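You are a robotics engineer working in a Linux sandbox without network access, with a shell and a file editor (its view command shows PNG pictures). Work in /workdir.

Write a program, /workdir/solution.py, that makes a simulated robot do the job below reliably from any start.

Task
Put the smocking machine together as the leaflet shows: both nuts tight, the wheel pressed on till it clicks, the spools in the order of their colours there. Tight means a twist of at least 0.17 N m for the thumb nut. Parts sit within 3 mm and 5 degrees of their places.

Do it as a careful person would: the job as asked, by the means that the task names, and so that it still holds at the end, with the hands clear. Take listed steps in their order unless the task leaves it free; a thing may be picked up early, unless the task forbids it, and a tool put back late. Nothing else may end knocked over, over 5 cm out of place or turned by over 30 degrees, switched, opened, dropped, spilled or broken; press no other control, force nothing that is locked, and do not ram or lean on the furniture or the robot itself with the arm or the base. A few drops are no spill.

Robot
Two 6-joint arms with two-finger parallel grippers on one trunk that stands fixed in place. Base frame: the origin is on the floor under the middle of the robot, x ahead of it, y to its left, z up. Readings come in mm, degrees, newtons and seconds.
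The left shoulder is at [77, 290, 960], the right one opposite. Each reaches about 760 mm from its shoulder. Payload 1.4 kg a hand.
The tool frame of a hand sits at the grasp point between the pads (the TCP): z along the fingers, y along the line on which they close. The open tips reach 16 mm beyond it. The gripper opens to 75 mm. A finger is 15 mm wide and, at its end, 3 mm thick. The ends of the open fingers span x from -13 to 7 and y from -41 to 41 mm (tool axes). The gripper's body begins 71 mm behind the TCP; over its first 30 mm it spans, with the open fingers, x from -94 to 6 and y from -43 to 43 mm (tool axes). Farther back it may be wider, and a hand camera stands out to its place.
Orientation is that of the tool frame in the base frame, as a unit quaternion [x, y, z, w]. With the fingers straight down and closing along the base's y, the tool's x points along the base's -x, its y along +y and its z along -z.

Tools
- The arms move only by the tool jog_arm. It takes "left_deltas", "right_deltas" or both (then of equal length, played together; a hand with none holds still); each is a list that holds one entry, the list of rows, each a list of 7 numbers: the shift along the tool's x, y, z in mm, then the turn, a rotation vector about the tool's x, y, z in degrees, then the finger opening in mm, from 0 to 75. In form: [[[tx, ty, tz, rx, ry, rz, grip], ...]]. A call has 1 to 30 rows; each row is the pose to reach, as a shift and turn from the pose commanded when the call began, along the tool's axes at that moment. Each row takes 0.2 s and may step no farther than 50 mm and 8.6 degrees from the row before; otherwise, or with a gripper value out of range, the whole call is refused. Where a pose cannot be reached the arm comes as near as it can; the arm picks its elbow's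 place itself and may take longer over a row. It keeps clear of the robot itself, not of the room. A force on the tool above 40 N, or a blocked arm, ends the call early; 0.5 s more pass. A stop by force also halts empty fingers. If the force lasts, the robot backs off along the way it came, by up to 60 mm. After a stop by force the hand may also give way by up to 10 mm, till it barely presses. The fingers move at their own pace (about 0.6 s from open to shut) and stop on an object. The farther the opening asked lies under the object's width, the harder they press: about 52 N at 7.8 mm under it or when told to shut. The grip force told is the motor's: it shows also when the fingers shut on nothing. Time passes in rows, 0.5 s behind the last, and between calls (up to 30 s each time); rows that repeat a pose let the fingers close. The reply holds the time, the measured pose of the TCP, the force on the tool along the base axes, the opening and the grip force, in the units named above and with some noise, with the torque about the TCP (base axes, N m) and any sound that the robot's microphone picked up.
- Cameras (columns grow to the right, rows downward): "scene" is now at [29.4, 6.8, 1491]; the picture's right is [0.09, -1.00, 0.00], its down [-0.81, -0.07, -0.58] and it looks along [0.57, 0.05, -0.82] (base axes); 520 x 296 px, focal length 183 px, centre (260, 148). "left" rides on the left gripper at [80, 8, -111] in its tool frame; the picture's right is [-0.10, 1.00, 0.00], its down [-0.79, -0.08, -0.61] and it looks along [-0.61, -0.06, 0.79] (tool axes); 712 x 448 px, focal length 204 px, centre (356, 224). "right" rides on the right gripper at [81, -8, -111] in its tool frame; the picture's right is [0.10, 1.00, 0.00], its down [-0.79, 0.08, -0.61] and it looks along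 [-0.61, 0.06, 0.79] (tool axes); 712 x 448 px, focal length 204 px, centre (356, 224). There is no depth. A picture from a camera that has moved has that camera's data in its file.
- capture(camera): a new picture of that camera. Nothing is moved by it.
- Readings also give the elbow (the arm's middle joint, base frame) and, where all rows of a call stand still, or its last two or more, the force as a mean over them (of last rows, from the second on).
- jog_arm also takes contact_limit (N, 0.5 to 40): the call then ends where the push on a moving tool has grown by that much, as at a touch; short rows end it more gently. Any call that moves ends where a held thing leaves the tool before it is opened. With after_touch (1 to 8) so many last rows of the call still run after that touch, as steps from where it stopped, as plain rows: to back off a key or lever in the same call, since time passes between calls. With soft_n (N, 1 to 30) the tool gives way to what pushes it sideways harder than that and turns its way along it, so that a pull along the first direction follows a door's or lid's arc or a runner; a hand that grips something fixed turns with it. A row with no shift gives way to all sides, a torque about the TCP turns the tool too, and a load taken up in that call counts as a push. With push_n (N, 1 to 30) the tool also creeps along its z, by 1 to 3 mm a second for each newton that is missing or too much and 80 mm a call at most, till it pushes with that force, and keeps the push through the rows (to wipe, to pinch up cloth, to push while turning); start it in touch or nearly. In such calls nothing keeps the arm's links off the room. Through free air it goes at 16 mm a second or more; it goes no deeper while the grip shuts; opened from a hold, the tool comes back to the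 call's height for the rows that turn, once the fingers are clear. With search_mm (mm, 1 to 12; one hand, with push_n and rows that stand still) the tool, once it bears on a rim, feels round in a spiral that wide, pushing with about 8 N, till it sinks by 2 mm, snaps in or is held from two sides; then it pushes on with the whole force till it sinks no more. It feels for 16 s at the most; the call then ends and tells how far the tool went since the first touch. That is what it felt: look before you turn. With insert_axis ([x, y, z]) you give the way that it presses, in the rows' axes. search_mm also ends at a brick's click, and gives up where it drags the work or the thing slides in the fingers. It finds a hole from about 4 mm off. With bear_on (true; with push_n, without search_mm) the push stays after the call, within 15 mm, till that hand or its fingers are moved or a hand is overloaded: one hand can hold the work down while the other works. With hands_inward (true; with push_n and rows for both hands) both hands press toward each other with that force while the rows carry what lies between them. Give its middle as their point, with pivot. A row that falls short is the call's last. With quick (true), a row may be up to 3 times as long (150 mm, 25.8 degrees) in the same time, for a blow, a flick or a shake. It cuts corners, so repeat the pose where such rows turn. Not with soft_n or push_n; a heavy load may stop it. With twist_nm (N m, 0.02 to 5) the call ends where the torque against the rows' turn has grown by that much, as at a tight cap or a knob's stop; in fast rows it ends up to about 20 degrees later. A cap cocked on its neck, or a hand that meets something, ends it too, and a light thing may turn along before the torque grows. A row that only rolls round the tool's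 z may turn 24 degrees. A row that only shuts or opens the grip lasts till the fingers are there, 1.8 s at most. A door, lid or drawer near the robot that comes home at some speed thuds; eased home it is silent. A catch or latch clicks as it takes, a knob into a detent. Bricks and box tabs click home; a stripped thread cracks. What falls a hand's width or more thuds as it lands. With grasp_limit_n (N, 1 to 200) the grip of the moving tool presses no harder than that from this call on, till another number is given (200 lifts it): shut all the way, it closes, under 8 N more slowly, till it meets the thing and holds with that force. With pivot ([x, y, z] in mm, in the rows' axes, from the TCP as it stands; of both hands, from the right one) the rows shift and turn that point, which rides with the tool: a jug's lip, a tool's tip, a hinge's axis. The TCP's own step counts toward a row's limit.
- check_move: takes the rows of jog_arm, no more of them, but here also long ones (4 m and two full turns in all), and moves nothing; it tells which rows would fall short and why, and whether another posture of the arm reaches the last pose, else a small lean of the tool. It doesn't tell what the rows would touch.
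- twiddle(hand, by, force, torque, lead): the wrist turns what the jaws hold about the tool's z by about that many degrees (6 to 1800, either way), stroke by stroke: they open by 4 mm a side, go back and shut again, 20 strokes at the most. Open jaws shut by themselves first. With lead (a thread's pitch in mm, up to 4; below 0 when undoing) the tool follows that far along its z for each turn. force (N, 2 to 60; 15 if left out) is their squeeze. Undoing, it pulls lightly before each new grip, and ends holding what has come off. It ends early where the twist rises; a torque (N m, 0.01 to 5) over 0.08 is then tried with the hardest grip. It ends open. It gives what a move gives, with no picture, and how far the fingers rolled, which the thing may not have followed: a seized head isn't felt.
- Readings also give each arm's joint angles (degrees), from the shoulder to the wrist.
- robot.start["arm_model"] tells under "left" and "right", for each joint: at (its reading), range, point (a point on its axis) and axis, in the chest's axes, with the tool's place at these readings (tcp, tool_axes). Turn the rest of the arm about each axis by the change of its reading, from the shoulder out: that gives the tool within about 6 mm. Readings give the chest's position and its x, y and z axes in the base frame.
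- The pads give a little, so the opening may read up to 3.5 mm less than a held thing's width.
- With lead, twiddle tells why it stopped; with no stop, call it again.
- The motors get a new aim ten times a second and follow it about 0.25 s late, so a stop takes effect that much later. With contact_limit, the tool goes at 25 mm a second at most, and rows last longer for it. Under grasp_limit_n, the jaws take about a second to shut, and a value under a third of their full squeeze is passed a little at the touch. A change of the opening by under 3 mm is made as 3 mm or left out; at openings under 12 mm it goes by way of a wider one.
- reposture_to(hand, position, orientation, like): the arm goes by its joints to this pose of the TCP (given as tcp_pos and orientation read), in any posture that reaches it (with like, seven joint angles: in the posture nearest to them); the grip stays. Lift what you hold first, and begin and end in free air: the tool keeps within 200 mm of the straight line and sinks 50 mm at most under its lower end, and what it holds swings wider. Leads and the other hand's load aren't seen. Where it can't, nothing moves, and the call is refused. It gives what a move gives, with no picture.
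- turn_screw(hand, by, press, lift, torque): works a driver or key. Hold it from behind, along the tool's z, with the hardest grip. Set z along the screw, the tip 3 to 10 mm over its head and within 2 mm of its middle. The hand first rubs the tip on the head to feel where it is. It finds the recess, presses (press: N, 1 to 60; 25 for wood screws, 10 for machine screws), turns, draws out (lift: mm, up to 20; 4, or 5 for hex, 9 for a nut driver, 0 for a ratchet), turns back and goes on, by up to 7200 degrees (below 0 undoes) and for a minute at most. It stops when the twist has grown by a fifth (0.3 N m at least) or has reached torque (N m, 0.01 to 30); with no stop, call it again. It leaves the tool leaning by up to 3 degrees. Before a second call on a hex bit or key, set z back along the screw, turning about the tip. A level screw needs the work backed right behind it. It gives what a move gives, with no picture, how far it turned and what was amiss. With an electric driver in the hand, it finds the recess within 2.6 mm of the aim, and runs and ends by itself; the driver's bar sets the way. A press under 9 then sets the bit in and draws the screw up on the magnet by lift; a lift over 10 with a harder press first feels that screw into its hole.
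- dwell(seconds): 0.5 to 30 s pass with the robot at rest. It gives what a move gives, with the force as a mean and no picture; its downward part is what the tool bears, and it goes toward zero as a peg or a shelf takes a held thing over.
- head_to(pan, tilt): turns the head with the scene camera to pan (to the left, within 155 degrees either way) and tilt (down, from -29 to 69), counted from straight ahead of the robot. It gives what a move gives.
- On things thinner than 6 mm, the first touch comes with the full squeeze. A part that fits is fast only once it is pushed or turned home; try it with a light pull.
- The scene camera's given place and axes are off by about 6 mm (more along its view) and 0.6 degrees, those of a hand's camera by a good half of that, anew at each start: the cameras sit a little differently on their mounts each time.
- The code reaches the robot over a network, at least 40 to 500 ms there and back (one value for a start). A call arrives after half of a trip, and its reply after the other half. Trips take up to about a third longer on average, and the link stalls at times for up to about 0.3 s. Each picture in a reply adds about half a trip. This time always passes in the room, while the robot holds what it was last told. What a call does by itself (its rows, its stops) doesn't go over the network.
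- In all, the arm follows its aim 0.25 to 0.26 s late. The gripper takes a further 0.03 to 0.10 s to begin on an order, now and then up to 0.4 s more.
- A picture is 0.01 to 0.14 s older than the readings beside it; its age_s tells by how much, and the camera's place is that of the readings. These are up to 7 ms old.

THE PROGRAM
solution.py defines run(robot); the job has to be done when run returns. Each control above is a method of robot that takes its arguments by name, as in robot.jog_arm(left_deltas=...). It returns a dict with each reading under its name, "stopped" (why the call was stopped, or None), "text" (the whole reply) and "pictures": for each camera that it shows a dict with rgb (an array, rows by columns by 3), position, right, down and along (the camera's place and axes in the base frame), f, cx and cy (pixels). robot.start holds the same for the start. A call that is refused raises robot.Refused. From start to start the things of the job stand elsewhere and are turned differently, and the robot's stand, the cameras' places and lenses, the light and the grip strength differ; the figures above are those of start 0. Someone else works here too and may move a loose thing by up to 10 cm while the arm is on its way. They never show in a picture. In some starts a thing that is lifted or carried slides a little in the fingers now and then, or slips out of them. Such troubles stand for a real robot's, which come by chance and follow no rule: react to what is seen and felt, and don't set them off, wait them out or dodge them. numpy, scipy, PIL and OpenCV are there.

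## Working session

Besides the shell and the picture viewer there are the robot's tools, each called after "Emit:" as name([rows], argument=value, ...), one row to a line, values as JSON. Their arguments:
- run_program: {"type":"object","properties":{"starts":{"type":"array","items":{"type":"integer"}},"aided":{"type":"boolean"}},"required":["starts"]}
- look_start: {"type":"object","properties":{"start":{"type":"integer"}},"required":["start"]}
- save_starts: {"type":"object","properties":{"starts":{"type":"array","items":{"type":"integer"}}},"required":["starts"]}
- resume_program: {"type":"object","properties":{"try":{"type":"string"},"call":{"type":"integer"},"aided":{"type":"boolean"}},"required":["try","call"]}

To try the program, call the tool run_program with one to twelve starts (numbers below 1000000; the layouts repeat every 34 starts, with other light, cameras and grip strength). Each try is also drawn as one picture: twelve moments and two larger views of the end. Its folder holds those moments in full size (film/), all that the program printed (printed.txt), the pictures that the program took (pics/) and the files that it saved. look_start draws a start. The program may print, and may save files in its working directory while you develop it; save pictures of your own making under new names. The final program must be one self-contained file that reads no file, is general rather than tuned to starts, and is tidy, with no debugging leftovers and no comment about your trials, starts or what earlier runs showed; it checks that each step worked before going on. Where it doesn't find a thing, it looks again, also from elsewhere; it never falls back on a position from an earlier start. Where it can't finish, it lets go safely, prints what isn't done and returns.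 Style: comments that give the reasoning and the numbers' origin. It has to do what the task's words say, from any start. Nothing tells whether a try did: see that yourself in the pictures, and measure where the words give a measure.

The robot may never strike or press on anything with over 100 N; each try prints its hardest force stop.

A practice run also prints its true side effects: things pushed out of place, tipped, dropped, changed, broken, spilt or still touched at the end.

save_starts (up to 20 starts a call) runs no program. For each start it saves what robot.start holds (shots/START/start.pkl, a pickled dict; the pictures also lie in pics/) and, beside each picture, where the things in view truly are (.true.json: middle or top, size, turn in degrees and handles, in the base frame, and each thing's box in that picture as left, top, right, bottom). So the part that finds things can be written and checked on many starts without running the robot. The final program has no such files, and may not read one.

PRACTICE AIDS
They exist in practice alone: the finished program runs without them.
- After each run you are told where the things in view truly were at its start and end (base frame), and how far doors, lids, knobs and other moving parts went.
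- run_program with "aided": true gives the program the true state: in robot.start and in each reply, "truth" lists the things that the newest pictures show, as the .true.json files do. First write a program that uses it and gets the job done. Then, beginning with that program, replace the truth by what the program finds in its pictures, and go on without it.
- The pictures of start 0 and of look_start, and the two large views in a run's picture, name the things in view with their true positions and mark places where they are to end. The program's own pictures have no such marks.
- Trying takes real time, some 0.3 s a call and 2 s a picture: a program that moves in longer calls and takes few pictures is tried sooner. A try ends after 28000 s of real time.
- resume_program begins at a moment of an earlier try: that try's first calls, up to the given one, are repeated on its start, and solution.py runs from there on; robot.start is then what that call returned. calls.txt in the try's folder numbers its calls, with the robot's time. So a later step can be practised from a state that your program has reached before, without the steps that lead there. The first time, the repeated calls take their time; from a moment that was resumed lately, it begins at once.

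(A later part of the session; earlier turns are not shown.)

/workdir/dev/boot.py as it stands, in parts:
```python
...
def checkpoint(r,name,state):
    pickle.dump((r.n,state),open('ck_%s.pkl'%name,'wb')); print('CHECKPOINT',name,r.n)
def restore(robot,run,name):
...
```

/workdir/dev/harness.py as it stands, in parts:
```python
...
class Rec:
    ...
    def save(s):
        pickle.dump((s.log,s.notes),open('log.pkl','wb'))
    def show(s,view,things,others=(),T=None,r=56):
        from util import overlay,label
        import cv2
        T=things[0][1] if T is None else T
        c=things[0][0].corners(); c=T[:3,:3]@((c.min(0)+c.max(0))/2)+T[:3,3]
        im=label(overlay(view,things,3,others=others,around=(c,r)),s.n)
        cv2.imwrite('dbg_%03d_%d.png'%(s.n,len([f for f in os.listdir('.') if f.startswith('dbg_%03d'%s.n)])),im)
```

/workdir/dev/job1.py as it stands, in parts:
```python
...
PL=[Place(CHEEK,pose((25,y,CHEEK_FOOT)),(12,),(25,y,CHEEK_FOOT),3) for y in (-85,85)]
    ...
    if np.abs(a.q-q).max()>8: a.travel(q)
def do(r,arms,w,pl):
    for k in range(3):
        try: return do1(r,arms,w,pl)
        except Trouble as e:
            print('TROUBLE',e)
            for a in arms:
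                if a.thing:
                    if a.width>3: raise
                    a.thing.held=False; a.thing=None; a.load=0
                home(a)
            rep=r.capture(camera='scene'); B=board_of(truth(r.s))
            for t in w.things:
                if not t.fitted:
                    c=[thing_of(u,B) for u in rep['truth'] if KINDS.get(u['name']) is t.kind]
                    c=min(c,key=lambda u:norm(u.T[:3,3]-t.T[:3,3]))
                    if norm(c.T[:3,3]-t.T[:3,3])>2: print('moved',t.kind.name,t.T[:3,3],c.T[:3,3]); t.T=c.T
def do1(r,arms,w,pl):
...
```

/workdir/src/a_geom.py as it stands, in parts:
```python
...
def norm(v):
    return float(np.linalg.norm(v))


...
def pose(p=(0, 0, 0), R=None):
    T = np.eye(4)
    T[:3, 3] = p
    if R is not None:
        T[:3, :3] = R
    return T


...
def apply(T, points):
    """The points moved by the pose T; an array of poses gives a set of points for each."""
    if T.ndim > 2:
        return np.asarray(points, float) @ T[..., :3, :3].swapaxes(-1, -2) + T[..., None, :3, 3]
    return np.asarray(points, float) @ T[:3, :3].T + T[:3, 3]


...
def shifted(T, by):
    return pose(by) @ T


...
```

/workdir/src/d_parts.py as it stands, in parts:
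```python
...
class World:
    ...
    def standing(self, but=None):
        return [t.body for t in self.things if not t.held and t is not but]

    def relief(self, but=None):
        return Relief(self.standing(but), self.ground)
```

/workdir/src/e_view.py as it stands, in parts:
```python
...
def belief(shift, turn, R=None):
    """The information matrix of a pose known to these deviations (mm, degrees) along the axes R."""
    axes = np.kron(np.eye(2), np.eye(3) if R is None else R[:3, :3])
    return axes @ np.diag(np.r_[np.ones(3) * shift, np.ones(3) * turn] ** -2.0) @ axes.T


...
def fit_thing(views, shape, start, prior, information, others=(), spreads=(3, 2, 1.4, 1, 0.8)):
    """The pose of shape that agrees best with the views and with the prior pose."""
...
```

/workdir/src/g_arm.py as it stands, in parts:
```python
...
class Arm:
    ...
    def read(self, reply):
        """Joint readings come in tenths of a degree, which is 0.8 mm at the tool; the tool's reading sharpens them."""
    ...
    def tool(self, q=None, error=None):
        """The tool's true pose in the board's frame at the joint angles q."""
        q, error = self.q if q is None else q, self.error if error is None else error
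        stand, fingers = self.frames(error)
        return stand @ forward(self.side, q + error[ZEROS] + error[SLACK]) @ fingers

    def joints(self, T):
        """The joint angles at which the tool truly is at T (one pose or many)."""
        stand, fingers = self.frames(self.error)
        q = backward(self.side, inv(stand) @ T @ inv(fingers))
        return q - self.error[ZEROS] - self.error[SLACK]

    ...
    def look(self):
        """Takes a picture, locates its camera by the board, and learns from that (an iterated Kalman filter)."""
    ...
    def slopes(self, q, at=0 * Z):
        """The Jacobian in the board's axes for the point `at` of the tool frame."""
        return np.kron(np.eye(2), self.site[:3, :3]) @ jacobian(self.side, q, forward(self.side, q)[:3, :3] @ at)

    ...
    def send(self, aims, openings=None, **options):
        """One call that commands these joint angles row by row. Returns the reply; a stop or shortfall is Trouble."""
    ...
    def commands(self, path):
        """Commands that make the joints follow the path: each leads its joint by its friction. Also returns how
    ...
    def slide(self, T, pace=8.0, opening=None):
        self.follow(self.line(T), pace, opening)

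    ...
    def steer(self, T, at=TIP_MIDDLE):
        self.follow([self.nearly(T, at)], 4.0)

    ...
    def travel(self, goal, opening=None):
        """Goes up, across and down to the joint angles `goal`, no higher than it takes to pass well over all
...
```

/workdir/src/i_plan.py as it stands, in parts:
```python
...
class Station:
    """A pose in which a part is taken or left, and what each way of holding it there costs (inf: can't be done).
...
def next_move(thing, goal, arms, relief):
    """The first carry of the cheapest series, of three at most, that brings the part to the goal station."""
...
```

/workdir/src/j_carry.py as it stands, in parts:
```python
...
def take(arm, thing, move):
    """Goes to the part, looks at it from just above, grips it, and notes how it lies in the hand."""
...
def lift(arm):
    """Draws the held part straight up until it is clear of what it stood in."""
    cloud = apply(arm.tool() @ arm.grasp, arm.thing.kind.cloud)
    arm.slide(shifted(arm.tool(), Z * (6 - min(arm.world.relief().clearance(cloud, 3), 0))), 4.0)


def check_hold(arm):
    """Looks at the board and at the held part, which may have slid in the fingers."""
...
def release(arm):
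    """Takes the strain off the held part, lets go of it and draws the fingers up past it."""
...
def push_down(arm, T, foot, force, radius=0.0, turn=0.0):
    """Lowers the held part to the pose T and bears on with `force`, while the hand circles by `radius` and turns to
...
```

View /tmp/a.png

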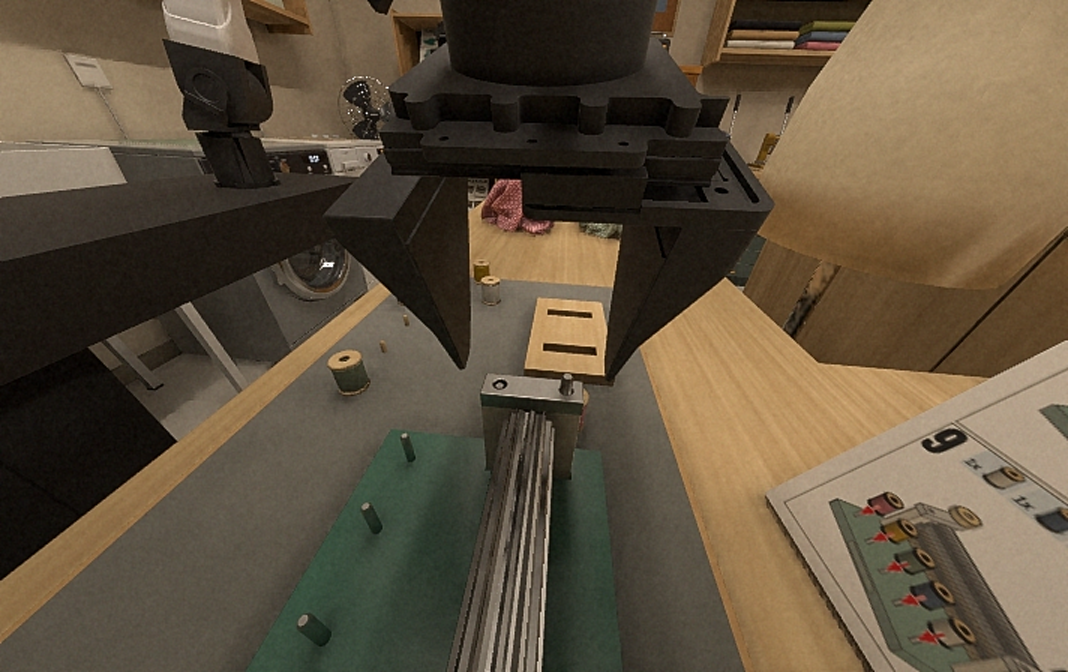

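```bash
cd /workdir && cat > solution.py <<'E'
import sys; sys.path[:0]=['/workdir/src','/workdir/dev']
from job1 import *
def run(robot):
    r,(arms,w)=restore(robot,19,'s7'); r.s=7
    try: main(r,arms,w)
    finally: r.save()
def main(r,arms,w):
    T=pose((41.5,-85,835.5))
    th=min([t for t in w.things if t.kind is NUT],key=lambda t:norm(t.T[:3,3]-T[:3,3]))
    goal=Station(NUT,T,Z*20,RELEASE_ROOM,4.0,lambda t:(t[...,2,2]<-0.999)&(t[...,0,0]<-0.9))
    m=next_move(th,goal,arms,w.relief(th)); a=m.arm; print(a.name,m.cost,m.end is goal)
    take(a,th,m); lift(a); check_hold(a)
    over=lambda h: shifted(m.left,Z*h)@inv(a.grasp)
    a.travel(a.joints(over(20))); check_hold(a); a.slide(over(12)); check_hold(a)
    foot=apply(a.grasp,-6.7*Z)
    for k in range(3):
        a.steer(over(11.5),foot); g=gap(a.tool()@a.grasp,m.left); print(g)
        if norm(g[:2])<.6: break
    print('push',push_down(a,shifted(m.left,Z*6.7),-6.7*Z,3,2.5),a.force)
    def st(tag):
        v=check_hold(a); t=min([t for t in r.truth if t['name']=='thumb nut'],key=lambda t:-t['centre'][2])
        print(tag,'EST',gap(a.tool()@a.grasp,m.left),t)
    st('on')
    checkpoint(r,'nuton',(arms,w))
    for k in range(8):
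        rep=r.twiddle(hand=a.name,by=360,force=15,lead=1.0,torque=0.25); a.read(rep)
        print(rep['text'].split('clock')[0][:400],[x for x in rep['text'].split('\n') if not x.startswith(('left','right','chest','head','clock'))],a.moment,a.force,rep['right_tcp_pos'],rep['clock'])
        rep=r.capture(camera=a.name); print(max([t for t in rep['truth'] if t['name']=='thumb nut'],key=lambda t:t['centre'][2]))
E
```

```text
(no output)
```

Emit:
resume_program(try="019_start7", call=290, aided=true)

```text
start 7: the program crashed; ended at 695 s after 2 calls; force stops 1, the hardest at 41 N; side effects: none; picture: runs/020_start7/film.png
truly, at the start (base frame, mm): slotted cheek middle [510.0, 185.0, 793.0], turned -90.0 degrees; bearing block middle [389.0, 179.0, 756.0], turned -164.0 degrees; top strap middle [255.0, 134.0, 744.0], turned -17.0 degrees; slotted cheek middle [510.0, 115.0, 793.0], turned -90.0 degrees; bearing block middle [510.0, 270.0, 756.0], turned 30.0 degrees; top strap middle [373.0, 61.0, 753.0], turned -20.0 degrees; drive roller middle [460.0, -360.0, 767.0], turned 180.0 degrees; top roller middle [530.0, -350.0, 767.0], turned 180.0 degrees; gathering spool middle [510.0, 34.0, 764.0], turned 101.0 degrees; gathering spool middle [384.0, 280.0, 764.0], turned 41.0 degrees; gathering spool middle [330.0, 50.0, 764.0], turned -90.0 degrees; gathering spool middle [306.0, 203.0, 764.0], turned -90.0 degrees; gathering spool middle [410.0, 222.0, 764.0], turned -76.0 degrees; thumb nut middle [360.0, -255.0, 756.0], turned -135.0 degrees; thumb nut middle [313.0, -181.0, 756.0], turned -173.0 degrees; hand wheel middle [336.0, -420.0, 773.0], turned 180.0 degrees
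truly, at the end (base frame, mm): slotted cheek middle [485.0, -17.0, 795.0], turned -89.0 degrees; bearing block middle [487.0, -187.0, 800.0], turned -89.0 degrees; top strap middle [260.0, 135.0, 744.0], turned -4.0 degrees; slotted cheek middle [487.0, -187.0, 795.0], turned -89.0 degrees; bearing block middle [485.0, -16.0, 800.0], turned 91.0 degrees; top strap middle [488.0, -187.0, 824.0], turned 91.0 degrees; drive roller middle [487.0, -111.0, 787.0], turned -180.0 degrees; top roller middle [486.0, -102.0, 813.0], turned 1.0 degrees; gathering spool middle [510.0, 34.0, 764.0], turned 101.0 degrees; gathering spool middle [384.0, 280.0, 764.0], turned 41.0 degrees; gathering spool middle [330.0, 50.0, 764.0], turned -90.0 degrees; gathering spool middle [306.0, 203.0, 764.0], turned -90.0 degrees; gathering spool middle [410.0, 222.0, 764.0], turned -76.0 degrees; thumb nut middle [313.0, -181.0, 756.0], turned -173.0 degrees; hand wheel middle [337.0, -420.0, 773.0], turned 180.0 degrees; smocking parts board middle [430.0, -100.0, 753.0], turned -90.0 degrees
right 1.1259247371092507 True
Traceback (most recent call last):
  File "solution.py", line 5, in run
    try: main(r,arms,w)
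         ~~~~^^^^^^^^^^
  File "solution.py", line 12, in main
    take(a,th,m); lift(a); check_hold(a)
    ~~~~^^^^^^^^
  File "/workdir/src/j_carry.py", line 47, in take
    arm.travel(arm.joints(shifted(tool, back * (above + HOVER))).clip(*JOINT_RANGE.T), opening)
    ~~~~~~~~~~^^^^^^^^^^^^^^^^^^^^^^^^^^^^^^^^^^^^^^^^^^^^^^^^^^^^^^^^^^^^^^^^^^^^^^^^^^^^^^^^^
  File "/workdir/src/g_arm.py", line 246, in travel
    run = self.follow(np.vstack([up, across, down]), 24.0 if self.thing else 40.0, opening)
  File "/workdir/src/g_arm.py", line 184, in follow
    self.send(aims + aims[-1:], opening)
    ~~~~~~~~~^^^^^^^^^^^^^^^^^^^^^^^^^^^
  File "/workdir/src/g_arm.py", line 155, in send
    raise Trouble("the %s arm stopped: %s" % (self.name, why))
g_arm.Trouble: the right arm stopped: row 22 (row 22: joint 6 at its end (1 is at the shoulder); short by 16.0 mm and 2.0 degrees)
```

```bash
cd /workdir && cut -c1-420 runs/020_start7/printed.txt | grep -v "^look\|^travel" | head -40
```

```text
right 1.1259247371092507 True
Traceback (most recent call last):
  File "solution.py", line 5, in run
    try: main(r,arms,w)
         ~~~~^^^^^^^^^^
  File "solution.py", line 12, in main
    take(a,th,m); lift(a); check_hold(a)
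    ~~~~^^^^^^^^
  File "/workdir/src/j_carry.py", line 47, in take
    arm.travel(arm.joints(shifted(tool, back * (above + HOVER))).clip(*JOINT_RANGE.T), opening)
    ~~~~~~~~~~^^^^^^^^^^^^^^^^^^^^^^^^^^^^^^^^^^^^^^^^^^^^^^^^^^^^^^^^^^^^^^^^^^^^^^^^^^^^^^^^^
  File "/workdir/src/g_arm.py", line 246, in travel
    run = self.follow(np.vstack([up, across, down]), 24.0 if self.thing else 40.0, opening)
  File "/workdir/src/g_arm.py", line 184, in follow
    self.send(aims + aims[-1:], opening)
    ~~~~~~~~~^^^^^^^^^^^^^^^^^^^^^^^^^^^
  File "/workdir/src/g_arm.py", line 155, in send
    raise Trouble("the %s arm stopped: %s" % (self.name, why))
g_arm.Trouble: the right arm stopped: row 22 (row 22: joint 6 at its end (1 is at the shoulder); short by 16.0 mm and 2.0 degrees)
```

```bash
cd /workdir && python - <<'E'
s=open('solution.py').read()
s=s.replace("restore(robot,19,'s7')","restore(robot,18,'s2')").replace("    T=pose((41.5","    do(r,arms,w,PL[6])\n    T=pose((41.5")
open('solution.py','w').write(s)
E
```

```text
(no output)
```

Emit:
resume_program(try="018_start7", call=109, aided=true)

```text
start 7: the program crashed; ended at 333 s after 42 calls; force stops 0; side effects: none; picture: runs/021_start7/film.png
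truly, at the start (base frame, mm): slotted cheek middle [510.0, 185.0, 793.0], turned -90.0 degrees; bearing block middle [389.0, 179.0, 756.0], turned -164.0 degrees; top strap middle [255.0, 134.0, 744.0], turned -17.0 degrees; slotted cheek middle [510.0, 115.0, 793.0], turned -90.0 degrees; bearing block middle [510.0, 270.0, 756.0], turned 30.0 degrees; top strap middle [373.0, 61.0, 753.0], turned -20.0 degrees; drive roller middle [460.0, -360.0, 767.0], turned 180.0 degrees; top roller middle [530.0, -350.0, 767.0], turned 180.0 degrees; gathering spool middle [510.0, 34.0, 764.0], turned 101.0 degrees; gathering spool middle [384.0, 280.0, 764.0], turned 41.0 degrees; gathering spool middle [330.0, 50.0, 764.0], turned -90.0 degrees; gathering spool middle [306.0, 203.0, 764.0], turned -90.0 degrees; gathering spool middle [410.0, 222.0, 764.0], turned -76.0 degrees; thumb nut middle [360.0, -255.0, 756.0], turned -135.0 degrees; thumb nut middle [313.0, -181.0, 756.0], turned -173.0 degrees; hand wheel middle [336.0, -420.0, 773.0], turned 180.0 degrees
truly, at the end (base frame, mm): slotted cheek middle [485.0, -15.0, 795.0], turned -90.0 degrees; bearing block middle [389.0, 179.0, 756.0], turned -164.0 degrees; top strap middle [255.0, 134.0, 744.0], turned -17.0 degrees; slotted cheek middle [485.0, -185.0, 795.0], turned -90.0 degrees; bearing block middle [510.0, 270.0, 756.0], turned 30.0 degrees; top strap middle [486.0, -185.0, 824.0], turned -91.0 degrees; drive roller middle [485.0, -110.0, 787.0], turned 180.0 degrees; top roller middle [530.0, -350.0, 767.0], turned 180.0 degrees; gathering spool middle [510.0, 34.0, 764.0], turned 101.0 degrees; gathering spool middle [384.0, 280.0, 764.0], turned 41.0 degrees; gathering spool middle [330.0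, 50.0, 764.0], turned -90.0 degrees; gathering spool middle [306.0, 203.0, 764.0], turned -90.0 degrees; gathering spool middle [410.0, 222.0, 764.0], turned -76.0 degrees; thumb nut middle [369.0, -255.0, 756.0], turned -130.0 degrees; thumb nut middle [313.0, -181.0, 756.0], turned -173.0 degrees; hand wheel middle [336.0, -420.0, 773.0], turned 180.0 degrees
07] [ 0.12  0.19 -0.08]
  rim 17.5 [0. 0. 0.] [-1.25 -0.13 -3.6   0.06  0.48 -0.22] [ 3.8  1.1 -3.1]
look right 0.77 3354 [ 0.38 -0.76 -0.32 -0.01  0.07 -0.16]
  hold 0.84 184 [ 0.21 -0.01 -0.24 -0.    0.11 -0.03] 14.0 [ 9.3  2.2 -2. ]
  over [ 0.5  -0.46 11.27] [-0.1   0.04 -0.22]
  rim 7.7 [0. 0. 0.] [-0.77 -0.02 -4.38 -0.21  0.52 -0.24] [-0.5 -1.  -2.8]
  seat [-1.06 -0.01  0.46 -0.11  0.17 -0.28] [ 2.6 -0.2  3.2]
look right 0.77 3312 [ 0.18 -0.17 -0.35 -0.05  0.   -0.01]
SEATED 0.92 [ 0.85  0.31 -0.23  0.29 -0.38 -0.39] released [ 0.48  0.47  1.6  -0.05 -0.08 -0.27]
[([255.0, 134.0, 744.0], -17.0, 0), ([486.0, -185.0, 824.0], -91.0, 0)]
right 1.1504289546147544 True
travel [-0.42 -0.05  0.02  0.01 -0.08 -0.15] [ 1.  1.  1. -1. -1.  1.] [ 0.  -0.2  2.6]
look right 0.72 1770 [ 0.75 -1.23 -0.7  -0.18 -0.37 -0.21]
sight thumb nut 0.83 150 [-0.24  0.68  0.02 -0.15  0.08  0.01]
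look right 0.75 1701 [ 0.59  0.19  0.54  0.06 -0.04  0.12]
sight thumb nut 0.81 152 [ 0.26 -0.38  0.03 -0.16  0.14 -0.  ]
  at part [-1.62  0.5   0.03  0.05  0.14  0.11]
  at part [ 1.08  0.28  1.35  0.04 -0.28  0.1 ]
  at part [ 1.47 -0.24  0.24  0.05 -0.07 -0.01]
  width 22.6 24.6 [0.   0.29 1.91]
look right 0.79 1551 [ 0.12  0.86 -0.17 -0.1  -0.08  0.17]
  held 0.85 120 [ 0.07  0.22  0.04 -0.38  0.05  0.  ] [ 2.32  0.02  0.03 -0.39 -0.06  0.1 ]
look right 0.77 1773 [ 0.61  0.03  0.16 -0.04 -0.04  0.04]
  hold 0.83 117 [-0.    0.01 -0.05  0.01 -0.65  0.  ] 22.6 [ 1.3 -0.1 -4.2]
Traceback (most recent call last):
  File "solution.py", line 5, in run
    try: main(r,arms,w)
         ~~~~^^^^^^^^^^
  File "solution.py", line 15, in main
    a.travel(a.joints(over(20))); check_hold(a); a.slide(over(12)); check_hold(a)
    ~~~~~~~~^^^^^^^^^^^^^^^^^^^^
  File "/workdir/src/g_arm.py", line 246, in travel
    run = self.follow(np.vstack([up, across, down]), 24.0 if self.thing else 40.0, opening)
  File "/workdir/src/g_arm.py", line 184, in follow
    self.send(aims + aims[-1:], opening)
    ~~~~~~~~~^^^^^^^^^^^^^^^^^^^^^^^^^^^
  File "/workdir/src/g_arm.py", line 155, in send
    raise Trouble("the %s arm stopped: %s" % (self.name, why))
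g_arm.Trouble: the right arm stopped: stopped in row 6 (right hand): the held thing left the tool; the commanded pose is now the measured one
```

```bash
cd /workdir && python - <<'E'
s=open('dev/job1.py').read()
s=s.replace("def do(r,arms,w,pl):","def do(r,arms,w,pl,f=None):").replace("try: return do1(r,arms,w,pl)","try: return (f or do1)(r,arms,w,pl)")
open('dev/job1.py','w').write(s)
s=open('solution.py').read()
s=s.replace("    do(r,arms,w,PL[6])\n","    do(r,arms,w,PL[6]); do(r,arms,w,None,nut)\ndef nut(r,arms,w,_):\n")
open('solution.py','w').write(s)
E
```

```text
(no output)
```

Emit:
resume_program(try="018_start7", call=109, aided=true)

```text
start 7: the program ran to its end; ended at 518 s after 66 calls; force stops 0; side effects: pl nut0 is still touched; picture: runs/022_start7/film.png
truly, at the start (base frame, mm): slotted cheek middle [510.0, 185.0, 793.0], turned -90.0 degrees; bearing block middle [389.0, 179.0, 756.0], turned -164.0 degrees; top strap middle [255.0, 134.0, 744.0], turned -17.0 degrees; slotted cheek middle [510.0, 115.0, 793.0], turned -90.0 degrees; bearing block middle [510.0, 270.0, 756.0], turned 30.0 degrees; top strap middle [373.0, 61.0, 753.0], turned -20.0 degrees; drive roller middle [460.0, -360.0, 767.0], turned 180.0 degrees; top roller middle [530.0, -350.0, 767.0], turned 180.0 degrees; gathering spool middle [510.0, 34.0, 764.0], turned 101.0 degrees; gathering spool middle [384.0, 280.0, 764.0], turned 41.0 degrees; gathering spool middle [330.0, 50.0, 764.0], turned -90.0 degrees; gathering spool middle [306.0, 203.0, 764.0], turned -90.0 degrees; gathering spool middle [410.0, 222.0, 764.0], turned -76.0 degrees; thumb nut middle [360.0, -255.0, 756.0], turned -135.0 degrees; thumb nut middle [313.0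, -181.0, 756.0], turned -173.0 degrees; hand wheel middle [336.0, -420.0, 773.0], turned 180.0 degrees
truly, at the end (base frame, mm): slotted cheek middle [485.0, -15.0, 795.0], turned -90.0 degrees; bearing block middle [389.0, 179.0, 756.0], turned -164.0 degrees; top strap middle [255.0, 134.0, 744.0], turned -17.0 degrees; slotted cheek middle [486.0, -182.0, 796.0], turned -90.0 degrees; bearing block middle [510.0, 270.0, 756.0], turned 30.0 degrees; top strap middle [486.0, -180.0, 825.0], turned -89.0 degrees; drive roller middle [486.0, -110.0, 787.0], turned -128.0 degrees; top roller middle [530.0, -350.0, 767.0], turned 180.0 degrees; gathering spool middle [510.0, 34.0, 764.0], turned 101.0 degrees; gathering spool middle [384.0, 280.0, 764.0], turned 41.0 degrees; gathering spool middle [330.0, 50.0, 764.0], turned -90.0 degrees; gathering spool middle [306.0, 203.0, 764.0], turned -90.0 degrees; gathering spool middle [410.0, 222.0, 764.0], turned -76.0 degrees; thumb nut middle [502.0, -179.0, 842.0], turned -146.0 degrees; thumb nut middle [313.0, -181.0, 756.0], turned -173.0 degrees; hand wheel middle [337.0, -420.0, 773.0], turned 180.0 degrees
5 -0.05 -0.03] {'name': 'thumb nut', 'centre': [501.0, -186.0, 842.0], 'size': [25.0, 24.0, 14.0], 'yaw': -58.0, 'tilt': 0, 'foot_top_z': [835.0, 849.0]}
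CHECKPOINT nuton 159
 ['fingers rolled: 63.0', 'strokes: 4', 'stopped: the arm has no room for the strokes'] [-0.06  0.07  0.03] [7.3 1.1 1.5] [507.0, -183.0, 857.9] 380.4
{'name': 'thumb nut', 'centre': [504.0, -186.0, 842.0], 'size': [25.0, 24.0, 14.0], 'yaw': -116.0, 'tilt': 1, 'foot_top_z': [835.0, 849.0]}
 ['fingers rolled: 3.0', 'strokes: 3', 'stopped: the arm has no room for the strokes'] [ 0.02 -0.09  0.05] [-2.9  0.3 -0.1] [505.5, -187.0, 854.7] 407.1
{'name': 'thumb nut', 'centre': [503.0, -186.0, 842.0], 'size': [25.0, 24.0, 14.0], 'yaw': -116.0, 'tilt': 1, 'foot_top_z': [835.0, 849.0]}
 ['fingers rolled: 3.0', 'strokes: 3', 'stopped: the arm has no room for the strokes'] [ 0.   -0.02 -0.03] [-1.3 -0.2  0.3] [506.4, -190.7, 849.8] 434.9
{'name': 'thumb nut', 'centre': [505.0, -186.0, 842.0], 'size': [25.0, 24.0, 14.0], 'yaw': -116.0, 'tilt': 2, 'foot_top_z': [834.0, 850.0]}
 ['fingers rolled: 3.0', 'strokes: 3', 'stopped: the arm has no room for the strokes'] [-0.09  0.02  0.  ] [5.9 1.2 2.8] [502.3, -191.4, 849.7] 462.3
{'name': 'thumb nut', 'centre': [502.0, -185.0, 842.0], 'size': [25.0, 24.0, 14.0], 'yaw': -115.0, 'tilt': 0, 'foot_top_z': [835.0, 849.0]}
 ['fingers rolled: 3.0', 'strokes: 3', 'stopped: the arm has no room for the strokes'] [-0.01  0.03  0.04] [6.8 0.3 1. ] [500.7, -196.2, 848.5] 487.0
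{'name': 'thumb nut', 'centre': [503.0, -184.0, 842.0], 'size': [25.0, 24.0, 14.0], 'yaw': -122.0, 'tilt': 1, 'foot_top_z': [835.0, 849.0]}
 ['fingers rolled: 3.0', 'strokes: 3', 'stopped: the arm has no room for the strokes'] [ 0.   -0.08  0.06] [-0.9  1.4  0.5] [500.6, -197.7, 848.2] 513.1
{'name': 'thumb nut', 'centre': [503.0, -182.0, 842.0], 'size': [25.0, 24.0, 14.0], 'yaw': -136.0, 'tilt': 2, 'foot_top_z': [834.0, 849.0]}
 ['fingers rolled: 0.0', 'strokes: 0', 'stopped: the grip shut on nothing'] [ 0.04 -0.04 -0.01] [ 0.3  0.7 -0.8] [497.9, -197.9, 847.3] 514.7
{'name': 'thumb nut', 'centre': [502.0, -179.0, 842.0], 'size': [25.0, 24.0, 14.0], 'yaw': -146.0, 'tilt': 4, 'foot_top_z': [834.0, 850.0]}
 ['fingers rolled: 0.0', 'strokes: 0', 'stopped: the jaws are shut, and hold nothing'] [ 0.01 -0.04  0.03] [0.43 0.02 0.08] [497.8, -198.0, 847.3] 517.6
{'name': 'thumb nut', 'centre': [502.0, -179.0, 842.0], 'size': [25.0, 24.0, 14.0], 'yaw': -146.0, 'tilt': 4, 'foot_top_z': [834.0, 850.0]}
```

```bash
cd /workdir && grep -A60 SEATED runs/022_start7/printed.txt | cut -c1-420 | grep -v "^look\|^travel" | head -34
```

```text
SEATED 0.93 [ 0.84  0.16 -0.17  0.5  -0.23  0.11] released [ 0.24 -0.05  1.31  0.09  0.11  0.08]
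[([255.0, 134.0, 744.0], -17.0, 0), ([486.0, -185.0, 824.0], -90.0, 0)]
right 1.1516559182395247 True
sight thumb nut 0.78 144 [-0.4   0.68  0.   -0.17  0.14  0.02]
sight thumb nut 0.82 155 [ 0.17 -0.27  0.03 -0.14  0.11  0.  ]
  at part [ 2.11 -0.48  0.54  0.12 -0.27 -0.08]
  at part [ 0.24 -0.59  1.35  0.14 -0.24 -0.12]
  at part [-0.15 -0.43  0.79  0.17 -0.14 -0.1 ]
  width 23.0 24.6 [-3.9   0.02  0.84]
  held 0.84 122 [ 0.06 -0.    0.06 -0.79  0.08  0.  ] [ 1.47 -0.12  0.06 -0.81 -0.09  0.11]
  hold 0.82 119 [ 0.05  0.02 -0.18  0.01 -0.67  0.  ] 23.0 [ 0.2  0.3 -3.6]
  hold 0.79 113 [-0.02 -0.02 -0.06  0.    0.06  0.  ] 23.0 [-10.9  -2.1  -1.8]
  hold 0.79 115 [ 0.09 -0.03 -0.04 -0.    0.23 -0.  ] 23.0 [2.6 0.5 1. ]
[ 0.23 -0.05 11.17  0.16  0.11 -0.01]
push [-0.63 -0.01  0.35  0.18  0.1   0.01] [3.  0.3 3.2]
  hold 0.78 112 [ 0.13  0.02 -0.15  0.   -0.12  0.  ] 23.0 [3.  0.3 3.2]
on EST [-0.42 -0.49  6.64  0.05 -0.05 -0.03] {'name': 'thumb nut', 'centre': [501.0, -186.0, 842.0], 'size': [25.0, 24.0, 14.0], 'yaw': -58.0, 'tilt': 0, 'foot_top_z': [835.0, 849.0]}
CHECKPOINT nuton 159
 ['fingers rolled: 63.0', 'strokes: 4', 'stopped: the arm has no room for the strokes'] [-0.06  0.07  0.03] [7.3 1.1 1.5] [507.0, -183.0, 857.9] 380.4
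{'name': 'thumb nut', 'centre': [504.0, -186.0, 842.0], 'size': [25.0, 24.0, 14.0], 'yaw': -116.0, 'tilt': 1, 'foot_top_z': [835.0, 849.0]}
 ['fingers rolled: 3.0', 'strokes: 3', 'stopped: the arm has no room for the strokes'] [ 0.02 -0.09  0.05] [-2.9  0.3 -0.1] [505.5, -187.0, 854.7] 407.1
{'name': 'thumb nut', 'centre': [503.0, -186.0, 842.0], 'size': [25.0, 24.0, 14.0], 'yaw': -116.0, 'tilt': 1, 'foot_top_z': [835.0, 849.0]}
 ['fingers rolled: 3.0', 'strokes: 3', 'stopped: the arm has no room for the strokes'] [ 0.   -0.02 -0.03] [-1.3 -0.2  0.3] [506.4, -190.7, 849.8] 434.9
{'name': 'thumb nut', 'centre': [505.0, -186.0, 842.0], 'size': [25.0, 24.0, 14.0], 'yaw': -116.0, 'tilt': 2, 'foot_top_z': [834.0, 850.0]}
 ['fingers rolled: 3.0', 'strokes: 3', 'stopped: the arm has no room for the strokes'] [-0.09  0.02  0.  ] [5.9 1.2 2.8] [502.3, -191.4, 849.7] 462.3
{'name': 'thumb nut', 'centre': [502.0, -185.0, 842.0], 'size': [25.0, 24.0, 14.0], 'yaw': -115.0, 'tilt': 0, 'foot_top_z': [835.0, 849.0]}
 ['fingers rolled: 3.0', 'strokes: 3', 'stopped: the arm has no room for the strokes'] [-0.01  0.03  0.04] [6.8 0.3 1. ] [500.7, -196.2, 848.5] 487.0
{'name': 'thumb nut', 'centre': [503.0, -184.0, 842.0], 'size': [25.0, 24.0, 14.0], 'yaw': -122.0, 'tilt': 1, 'foot_top_z': [835.0, 849.0]}
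 ['fingers rolled: 3.0', 'strokes: 3', 'stopped: the arm has no room for the strokes'] [ 0.   -0.08  0.06] [-0.9  1.4  0.5] [500.6, -197.7, 848.2] 513.1
{'name': 'thumb nut', 'centre': [503.0, -182.0, 842.0], 'size': [25.0, 24.0, 14.0], 'yaw': -136.0, 'tilt': 2, 'foot_top_z': [834.0, 849.0]}
 ['fingers rolled: 0.0', 'strokes: 0', 'stopped: the grip shut on nothing'] [ 0.04 -0.04 -0.01] [ 0.3  0.7 -0.8] [497.9, -197.9, 847.3] 514.7
{'name': 'thumb nut', 'centre': [502.0, -179.0, 842.0], 'size': [25.0, 24.0, 14.0], 'yaw': -146.0, 'tilt': 4, 'foot_top_z': [834.0, 850.0]}
 ['fingers rolled: 0.0', 'strokes: 0', 'stopped: the jaws are shut, and hold nothing'] [ 0.01 -0.04  0.03] [0.43 0.02 0.08] [497.8, -198.0, 847.3] 517.6
{'name': 'thumb nut', 'centre': [502.0, -179.0, 842.0], 'size': [25.0, 24.0, 14.0], 'yaw': -146.0, 'tilt': 4, 'foot_top_z': [834.0, 850.0]}
```

```bash
cd /workdir && cat > solution.py <<'E'
import sys; sys.path[:0]=['/workdir/src','/workdir/dev']
from job1 import *
def run(robot):
    r,(arms,w)=restore(robot,18,'s2'); r.s=7
    try: main(r,arms,w)
    finally: r.save()
def main(r,arms,w):
    do(r,arms,w,PL[6]); do(r,arms,w,None,nut)
def nut(r,arms,w,_):
    T=pose((41.5,-85,835.5))
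    th=min([t for t in w.things if t.kind is NUT],key=lambda t:norm(t.T[:3,3]-T[:3,3]))
    goal=Station(NUT,T,Z*20,RELEASE_ROOM,4.0)
    m=next_move(th,goal,arms,w.relief(th)); a=m.arm; print(a.name,m.cost,m.end is goal)
    take(a,th,m); lift(a); check_hold(a)
    over=lambda h: shifted(m.left,Z*h)@inv(a.grasp)
    a.travel(a.joints(over(20))); check_hold(a); a.slide(over(12)); check_hold(a)
    foot=apply(a.grasp,-6.7*Z)
    for k in range(3):
        a.steer(over(11.5),foot); g=gap(a.tool()@a.grasp,m.left); print(g)
        if norm(g[:2])<.6: break
    print('push',push_down(a,shifted(m.left,Z*6.7),-6.7*Z,3,2.5),a.force)
    release(a); th.T=shifted(T,Z*6.6)
    def tool(az,t=15): return pose(th.T[:3,3]+Z*(-1.0),rot(Z,az)@rot(Y,-t)@DOWN)@pose(-TIP_MIDDLE)
    A0,A1=85,-55
    a.travel(a.joints(shifted(tool(A0),Z*15)),36); a.look(); a.slide(tool(A0))
    t0=time.time()
    for k in range(27):
        F=15 if k<22 else (8,25,35,45,58)[k-22]
        v=a.look(); oth=[w.board]+w.standing(th)
        f=fit_thing([v],NUT.shape,th.T,th.T,belief((1,1,1),1.0),oth,(3,2,1.4,1,.8))
        if k%5==0: r.show(v,[(NUT.shape,f.T)],oth)
        t=max([t for t in r.truth if t['name']=='thumb nut'],key=lambda t:t['centre'][2])
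        miss=gap(a.tool(),tool(A0))
        if norm(miss[:3])>1.5: a.steer(tool(A0))
        path=a.joints(np.array([tool(z) for z in np.linspace(A0,A1,50)]))
        s=np.linspace(0,1,27)[1:]; s=s*s*(3-2*s); path=np.array([np.interp(s*49,np.arange(50),j) for j in path.T]).T
        a.load=-2
        aims=a.commands(path)[0]
        rep=a.send([a.aim]+aims+aims[-1:]*2,0.0,grasp_limit_n=F)
        at=apply(inv(a.tool()),th.T[:3,3]); J=a.slopes(a.q,at); dq=np.linalg.solve(J,np.r_[0,0,0,0,0,-1.])
        tq=((a.aim-a.droop-a.q)*STIFFNESS)@dq
        print(k,F,'see %.2f'%f.share,f.T[:3,3]-T[:3,3],t['centre'],t['yaw'],t['tilt'],'miss',miss[:3],'end',gap(a.tool(),tool(A1))[[0,1,2,5]],'tq %.2f'%tq,a.moment[2],a.force,rep['right_grip_force'],a.width,[v for k,v in rep.items() if 'sound' in k])
        th.T=shifted(th.T,Z*(max(th.T[2,3]-140/360,835.5)-th.T[2,3]))
        a.load=0
        aims=a.commands(path[::-1].tolist()[1:]+[a.joints(tool(A0))])[0]
        a.send([a.aim]+aims+aims[-1:],36.0)
    print(time.time()-t0,rep['clock'])
    a.slide(shifted(a.tool(),Z*20)); a.look()
import time
E
```

```text
(no output)
```

Emit:
resume_program(try="018_start7", call=109, aided=true)

```text
start 7: the program ran to its end; ended at 795 s after 156 calls; force stops 0; side effects: none; picture: runs/023_start7/film.png
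truly, at the start (base frame, mm): slotted cheek middle [510.0, 185.0, 793.0], turned -90.0 degrees; bearing block middle [389.0, 179.0, 756.0], turned -164.0 degrees; top strap middle [255.0, 134.0, 744.0], turned -17.0 degrees; slotted cheek middle [510.0, 115.0, 793.0], turned -90.0 degrees; bearing block middle [510.0, 270.0, 756.0], turned 30.0 degrees; top strap middle [373.0, 61.0, 753.0], turned -20.0 degrees; drive roller middle [460.0, -360.0, 767.0], turned 180.0 degrees; top roller middle [530.0, -350.0, 767.0], turned 180.0 degrees; gathering spool middle [510.0, 34.0, 764.0], turned 101.0 degrees; gathering spool middle [384.0, 280.0, 764.0], turned 41.0 degrees; gathering spool middle [330.0, 50.0, 764.0], turned -90.0 degrees; gathering spool middle [306.0, 203.0, 764.0], turned -90.0 degrees; gathering spool middle [410.0, 222.0, 764.0], turned -76.0 degrees; thumb nut middle [360.0, -255.0, 756.0], turned -135.0 degrees; thumb nut middle [313.0, -181.0, 756.0], turned -173.0 degrees; hand wheel middle [336.0, -420.0, 773.0], turned 180.0 degrees
truly, at the end (base frame, mm): slotted cheek middle [485.0, -15.0, 795.0], turned -90.0 degrees; bearing block middle [389.0, 179.0, 756.0], turned -164.0 degrees; top strap middle [255.0, 134.0, 744.0], turned -17.0 degrees; slotted cheek middle [484.0, -185.0, 795.0], turned -91.0 degrees; bearing block middle [510.0, 270.0, 756.0], turned 30.0 degrees; top strap middle [484.0, -185.0, 824.0], turned -92.0 degrees; drive roller middle [485.0, -109.0, 787.0], turned 179.0 degrees; top roller middle [530.0, -350.0, 767.0], turned 180.0 degrees; gathering spool middle [510.0, 34.0, 764.0], turned 101.0 degrees; gathering spool middle [384.0, 280.0, 764.0], turned 41.0 degrees; gathering spool middle [330.0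, 50.0, 764.0], turned -90.0 degrees; gathering spool middle [306.0, 203.0, 764.0], turned -90.0 degrees; gathering spool middle [410.0, 222.0, 764.0], turned -76.0 degrees; thumb nut middle [501.0, -185.0, 836.0], turned -136.0 degrees; thumb nut middle [313.0, -181.0, 756.0], turned -173.0 degrees; smocking machine base middle [460.0, -100.0, 768.0], turned -90.0 degrees
0.01  0.1 ]
16 15 see 0.76 [-0.26 -0.66  0.24] [501.0, -185.0, 836.0] -107.0 0 miss [0.36 1.26 1.07] end [-0.51  0.19 -0.77  0.56] tq 0.71 0.14 [-8.42 -2.98 -0.29] 15.2 24.2 []
look right 0.83 2266 [ 0.37 -0.95 -0.32 -0.01  0.08 -0.11]
17 15 see 0.79 [-0.1  -0.62  0.37] [501.0, -185.0, 836.0] -107.0 0 miss [0.99 0.16 1.28] end [-1.48  1.98 -0.9   0.64] tq 0.88 0.15 [-1.13 -0.91  1.13] 15.3 24.2 []
look right 0.83 2269 [-0.01  0.25 -0.27 -0.03  0.14  0.08]
18 15 see 0.79 [-0.03 -0.73  0.23] [501.0, -185.0, 836.0] -108.0 0 miss [0.49 0.9  1.28] end [-0.61  1.08 -0.36  0.24] tq 0.67 0.13 [-7.5  -2.69 -0.34] 14.8 24.2 []
look right 0.83 2280 [ 0.06  0.34 -0.3   0.05 -0.01  0.03]
19 15 see 0.76 [ 0.15 -1.29  0.82] [502.0, -185.0, 836.0] -108.0 0 miss [0.55 0.63 1.28] end [-0.08 -0.11 -0.49  0.79] tq 0.87 0.16 [-7.94 -3.36  0.18] 14.1 24.2 []
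look right 0.82 2255 [ 0.71 -0.45 -0.35 -0.    0.03  0.02]
20 15 see 0.77 [-0.08 -0.4   0.06] [501.0, -185.0, 836.0] -108.0 0 miss [-1.15  0.88 -0.5 ] end [-0.81  0.32 -0.64  0.94] tq 1.17 0.18 [-7.76 -3.34 -0.02] 14.8 24.2 []
look right 0.83 2274 [ 0.2   0.85  0.04 -0.05  0.11  0.23]
21 15 see 0.78 [-0.3  -0.94  0.38] [501.0, -185.0, 836.0] -109.0 0 miss [0.87 0.99 1.17] end [ 0.28 -0.9  -0.71  0.78] tq 0.76 0.17 [-8.07 -3.15 -0.25] 14.9 24.2 []
look right 0.82 2242 [ 0.44 -1.72 -0.26  0.02  0.04 -0.2 ]
22 8 see 0.75 [-0.06 -0.36  0.06] [501.0, -185.0, 836.0] -109.0 0 miss [ 1.7  -0.13  1.38] end [-0.9   0.23 -1.5   0.77] tq 0.95 0.11 [6.16 1.3  4.39] 9.4 24.2 []
look right 0.82 2239 [ 0.26  0.8  -0.32  0.02  0.14  0.18]
23 25 see 0.76 [-0.2  -0.95  0.44] [501.0, -185.0, 836.0] -113.0 0 miss [0.17 0.6  1.36] end [-0.72 -0.22 -0.59  1.39] tq 1.18 0.3 [-3.78 -1.78  0.41] 23.5 23.8 []
look right 0.82 2246 [ 0.21 -1.71  0.02 -0.04  0.07 -0.14]
24 35 see 0.75 [-0.28 -1.14  0.71] [501.0, -185.0, 836.0] -115.0 0 miss [3.05 0.01 1.41] end [-1.09  0.13 -0.32  2.32] tq 1.93 0.45 [-2.43 -1.61  0.78] 34.3 23.0 []
look right 0.82 2238 [ 0.08  0.4  -0.36  0.02  0.15  0.07]
25 45 see 0.78 [-0.39 -0.66  0.03] [501.0, -185.0, 836.0] -122.0 0 miss [0.23 0.86 1.54] end [-0.3  -1.32 -0.67  1.35] tq 1.45 0.28 [-8.08 -3.    0.01] 36.9 23.0 []
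look right 0.81 2232 [ 0.43 -1.43 -0.53  0.05  0.15 -0.11]
26 58 see 0.79 [-0.25 -0.99  0.33] [501.0, -185.0, 836.0] -126.0 0 miss [0.75 0.34 0.55] end [-1.63  2.24 -0.76  1.37] tq 0.85 0.25 [-2.54 -0.94  2.19] 58.2 23.4 []
556.9062743186951 785.1
look right 0.82 2151 [ 0.39  0.68 -0.21 -0.01  0.08  0.19]
```

```bash
cd /workdir; grep -E "^[0-9]+ |TROUBLE|^push" runs/023_start7/printed.txt | cut -c1-220
```

```text
push [-0.54 -0.64  2.34 -0.38  0.05 -0.19] [-7.8 -2.2  4.6]
0 15 see 0.74 [-0.04 -0.9   6.66] [501.0, -185.0, 842.0] -90.0 0 miss [-1.32 -0.56 -1.15] end [ 0.2  -0.02  0.23  0.34] tq 0.67 0.11 [-7.29 -2.83  2.64] 13.3 23.4 []
1 15 see 0.77 [ 0.43 -0.92  6.22] [502.0, -185.0, 842.0] 125.0 0 miss [0.7  0.1  0.99] end [0.77 0.32 0.23 0.11] tq -0.22 0.1 [-8.03 -3.39  0.9 ] 11.2 23.4 []
2 15 see 0.76 [ 0.29 -0.76  5.6 ] [502.0, -185.0, 841.0] -18.0 0 miss [1.76 0.27 0.94] end [ 0.04  0.78 -0.23  0.14] tq 0.19 0.07 [-8.16 -3.08 -0.15] 11.8 23.8 []
3 15 see 0.74 [ 0.32 -0.86  5.47] [502.0, -185.0, 841.0] -159.0 0 miss [ 1.18  0.04 -0.28] end [-0.26  0.97 -2.04  0.28] tq 0.68 0.09 [3.37 0.19 2.26] 14.1 23.8 []
4 15 see 0.77 [ 0.21 -0.99  5.08] [501.0, -185.0, 840.0] 61.0 0 miss [0.76 1.29 0.67] end [1.03 0.45 0.66 0.42] tq -0.01 0.09 [-7.91 -2.96  1.12] 14.8 24.2 []
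5 15 see 0.76 [ 0.21 -1.11  4.85] [502.0, -185.0, 840.0] -79.0 0 miss [1.48 0.6  0.45] end [-0.81 -0.33 -0.35  0.59] tq 1.68 0.12 [-7.03 -2.82  0.72] 10.3 24.2 []
6 15 see 0.82 [-0.04 -1.39  4.52] [501.0, -185.0, 840.0] 143.0 0 miss [1.15 1.36 0.73] end [ 0.48 -1.39  0.23  0.11] tq 0.87 0.1 [-2.45 -1.35  0.87] 13.6 24.2 []
7 15 see 0.73 [ 0.09 -1.08  4.  ] [501.0, -185.0, 839.0] 4.0 0 miss [ 0.91 -0.04  1.25] end [-1.66  1.87 -2.34  0.28] tq 0.70 0.08 [-8.53 -2.79  0.07] 11.5 23.4 []
8 15 see 0.77 [-0.23 -1.21  3.73] [501.0, -185.0, 839.0] -128.0 0 miss [0.82 0.65 1.31] end [-0.56  0.84 -1.86  0.42] tq 0.93 0.05 [-8.26 -3.2   0.05] 13.9 23.4 []
9 15 see 0.75 [ 0.17 -1.11  3.29] [501.0, -185.0, 838.0] 92.0 0 miss [0.04 0.52 1.79] end [ 0.05  0.05 -0.91  0.28] tq 0.47 0.06 [3.01 0.17 4.91] 11.0 23.4 []
10 15 see 0.77 [ 0.15 -0.81  2.7 ] [501.0, -185.0, 838.0] -54.0 0 miss [-0.16  0.61  0.35] end [-0.69 -0.62  0.16  0.1 ] tq 0.96 0.09 [5.26 0.75 4.62] 11.6 23.4 []
11 15 see 0.73 [ 0.01 -1.34  2.62] [501.0, -185.0, 838.0] 163.0 0 miss [1.56 0.47 1.49] end [ 0.41 -0.11 -0.6   0.07] tq 0.13 0.13 [-5.71 -2.42  0.06] 14.1 23.4 []
12 15 see 0.77 [ 0.01 -1.29  2.06] [501.0, -185.0, 837.0] 20.0 0 miss [0.84 0.42 1.49] end [-1.2   0.66 -1.51  0.41] tq 1.04 0.11 [-4.54 -1.83  0.01] 12.8 23.8 []
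13 15 see 0.79 [ 0.   -0.64  1.31] [501.0, -185.0, 837.0] -120.0 0 miss [ 0.74 -0.38  0.47] end [0.1  0.8  0.29 0.53] tq 0.05 0.07 [-8.07 -3.19  0.84] 14.9 24.2 []
14 15 see 0.77 [-0.22 -0.97  1.  ] [501.0, -185.0, 836.0] 100.0 0 miss [0.49 1.05 1.32] end [ 0.16 -0.13 -0.15 -0.04] tq 0.55 0.07 [-7.35 -2.86  0.55] 14.9 24.2 []
15 15 see 0.76 [ 0.05 -0.87  0.82] [501.0, -185.0, 836.0] -40.0 0 miss [ 0.92 -0.23  1.11] end [-1.65  1.01 -0.75  0.76] tq 1.10 0.14 [-7.9  -3.16 -0.23] 14.7 24.2 []
16 15 see 0.76 [-0.26 -0.66  0.24] [501.0, -185.0, 836.0] -107.0 0 miss [0.36 1.26 1.07] end [-0.51  0.19 -0.77  0.56] tq 0.71 0.14 [-8.42 -2.98 -0.29] 15.2 24.2 []
17 15 see 0.79 [-0.1  -0.62  0.37] [501.0, -185.0, 836.0] -107.0 0 miss [0.99 0.16 1.28] end [-1.48  1.98 -0.9   0.64] tq 0.88 0.15 [-1.13 -0.91  1.13] 15.3 24.2 []
18 15 see 0.79 [-0.03 -0.73  0.23] [501.0, -185.0, 836.0] -108.0 0 miss [0.49 0.9  1.28] end [-0.61  1.08 -0.36  0.24] tq 0.67 0.13 [-7.5  -2.69 -0.34] 14.8 24.2 []
19 15 see 0.76 [ 0.15 -1.29  0.82] [502.0, -185.0, 836.0] -108.0 0 miss [0.55 0.63 1.28] end [-0.08 -0.11 -0.49  0.79] tq 0.87 0.16 [-7.94 -3.36  0.18] 14.1 24.2 []
20 15 see 0.77 [-0.08 -0.4   0.06] [501.0, -185.0, 836.0] -108.0 0 miss [-1.15  0.88 -0.5 ] end [-0.81  0.32 -0.64  0.94] tq 1.17 0.18 [-7.76 -3.34 -0.02] 14.8 24.2 []
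21 15 see 0.78 [-0.3  -0.94  0.38] [501.0, -185.0, 836.0] -109.0 0 miss [0.87 0.99 1.17] end [ 0.28 -0.9  -0.71  0.78] tq 0.76 0.17 [-8.07 -3.15 -0.25] 14.9 24.2 []
22 8 see 0.75 [-0.06 -0.36  0.06] [501.0, -185.0, 836.0] -109.0 0 miss [ 1.7  -0.13  1.38] end [-0.9   0.23 -1.5   0.77] tq 0.95 0.11 [6.16 1.3  4.39] 9.4 24.2 []
23 25 see 0.76 [-0.2  -0.95  0.44] [501.0, -185.0, 836.0] -113.0 0 miss [0.17 0.6  1.36] end [-0.72 -0.22 -0.59  1.39] tq 1.18 0.3 [-3.78 -1.78  0.41] 23.5 23.8 []
24 35 see 0.75 [-0.28 -1.14  0.71] [501.0, -185.0, 836.0] -115.0 0 miss [3.05 0.01 1.41] end [-1.09  0.13 -0.32  2.32] tq 1.93 0.45 [-2.43 -1.61  0.78] 34.3 23.0 []
25 45 see 0.78 [-0.39 -0.66  0.03] [501.0, -185.0, 836.0] -122.0 0 miss [0.23 0.86 1.54] end [-0.3  -1.32 -0.67  1.35] tq 1.45 0.28 [-8.08 -3.    0.01] 36.9 23.0 []
26 58 see 0.79 [-0.25 -0.99  0.33] [501.0, -185.0, 836.0] -126.0 0 miss [0.75 0.34 0.55] end [-1.63  2.24 -0.76  1.37] tq 0.85 0.25 [-2.54 -0.94  2.19] 58.2 23.4 []
```

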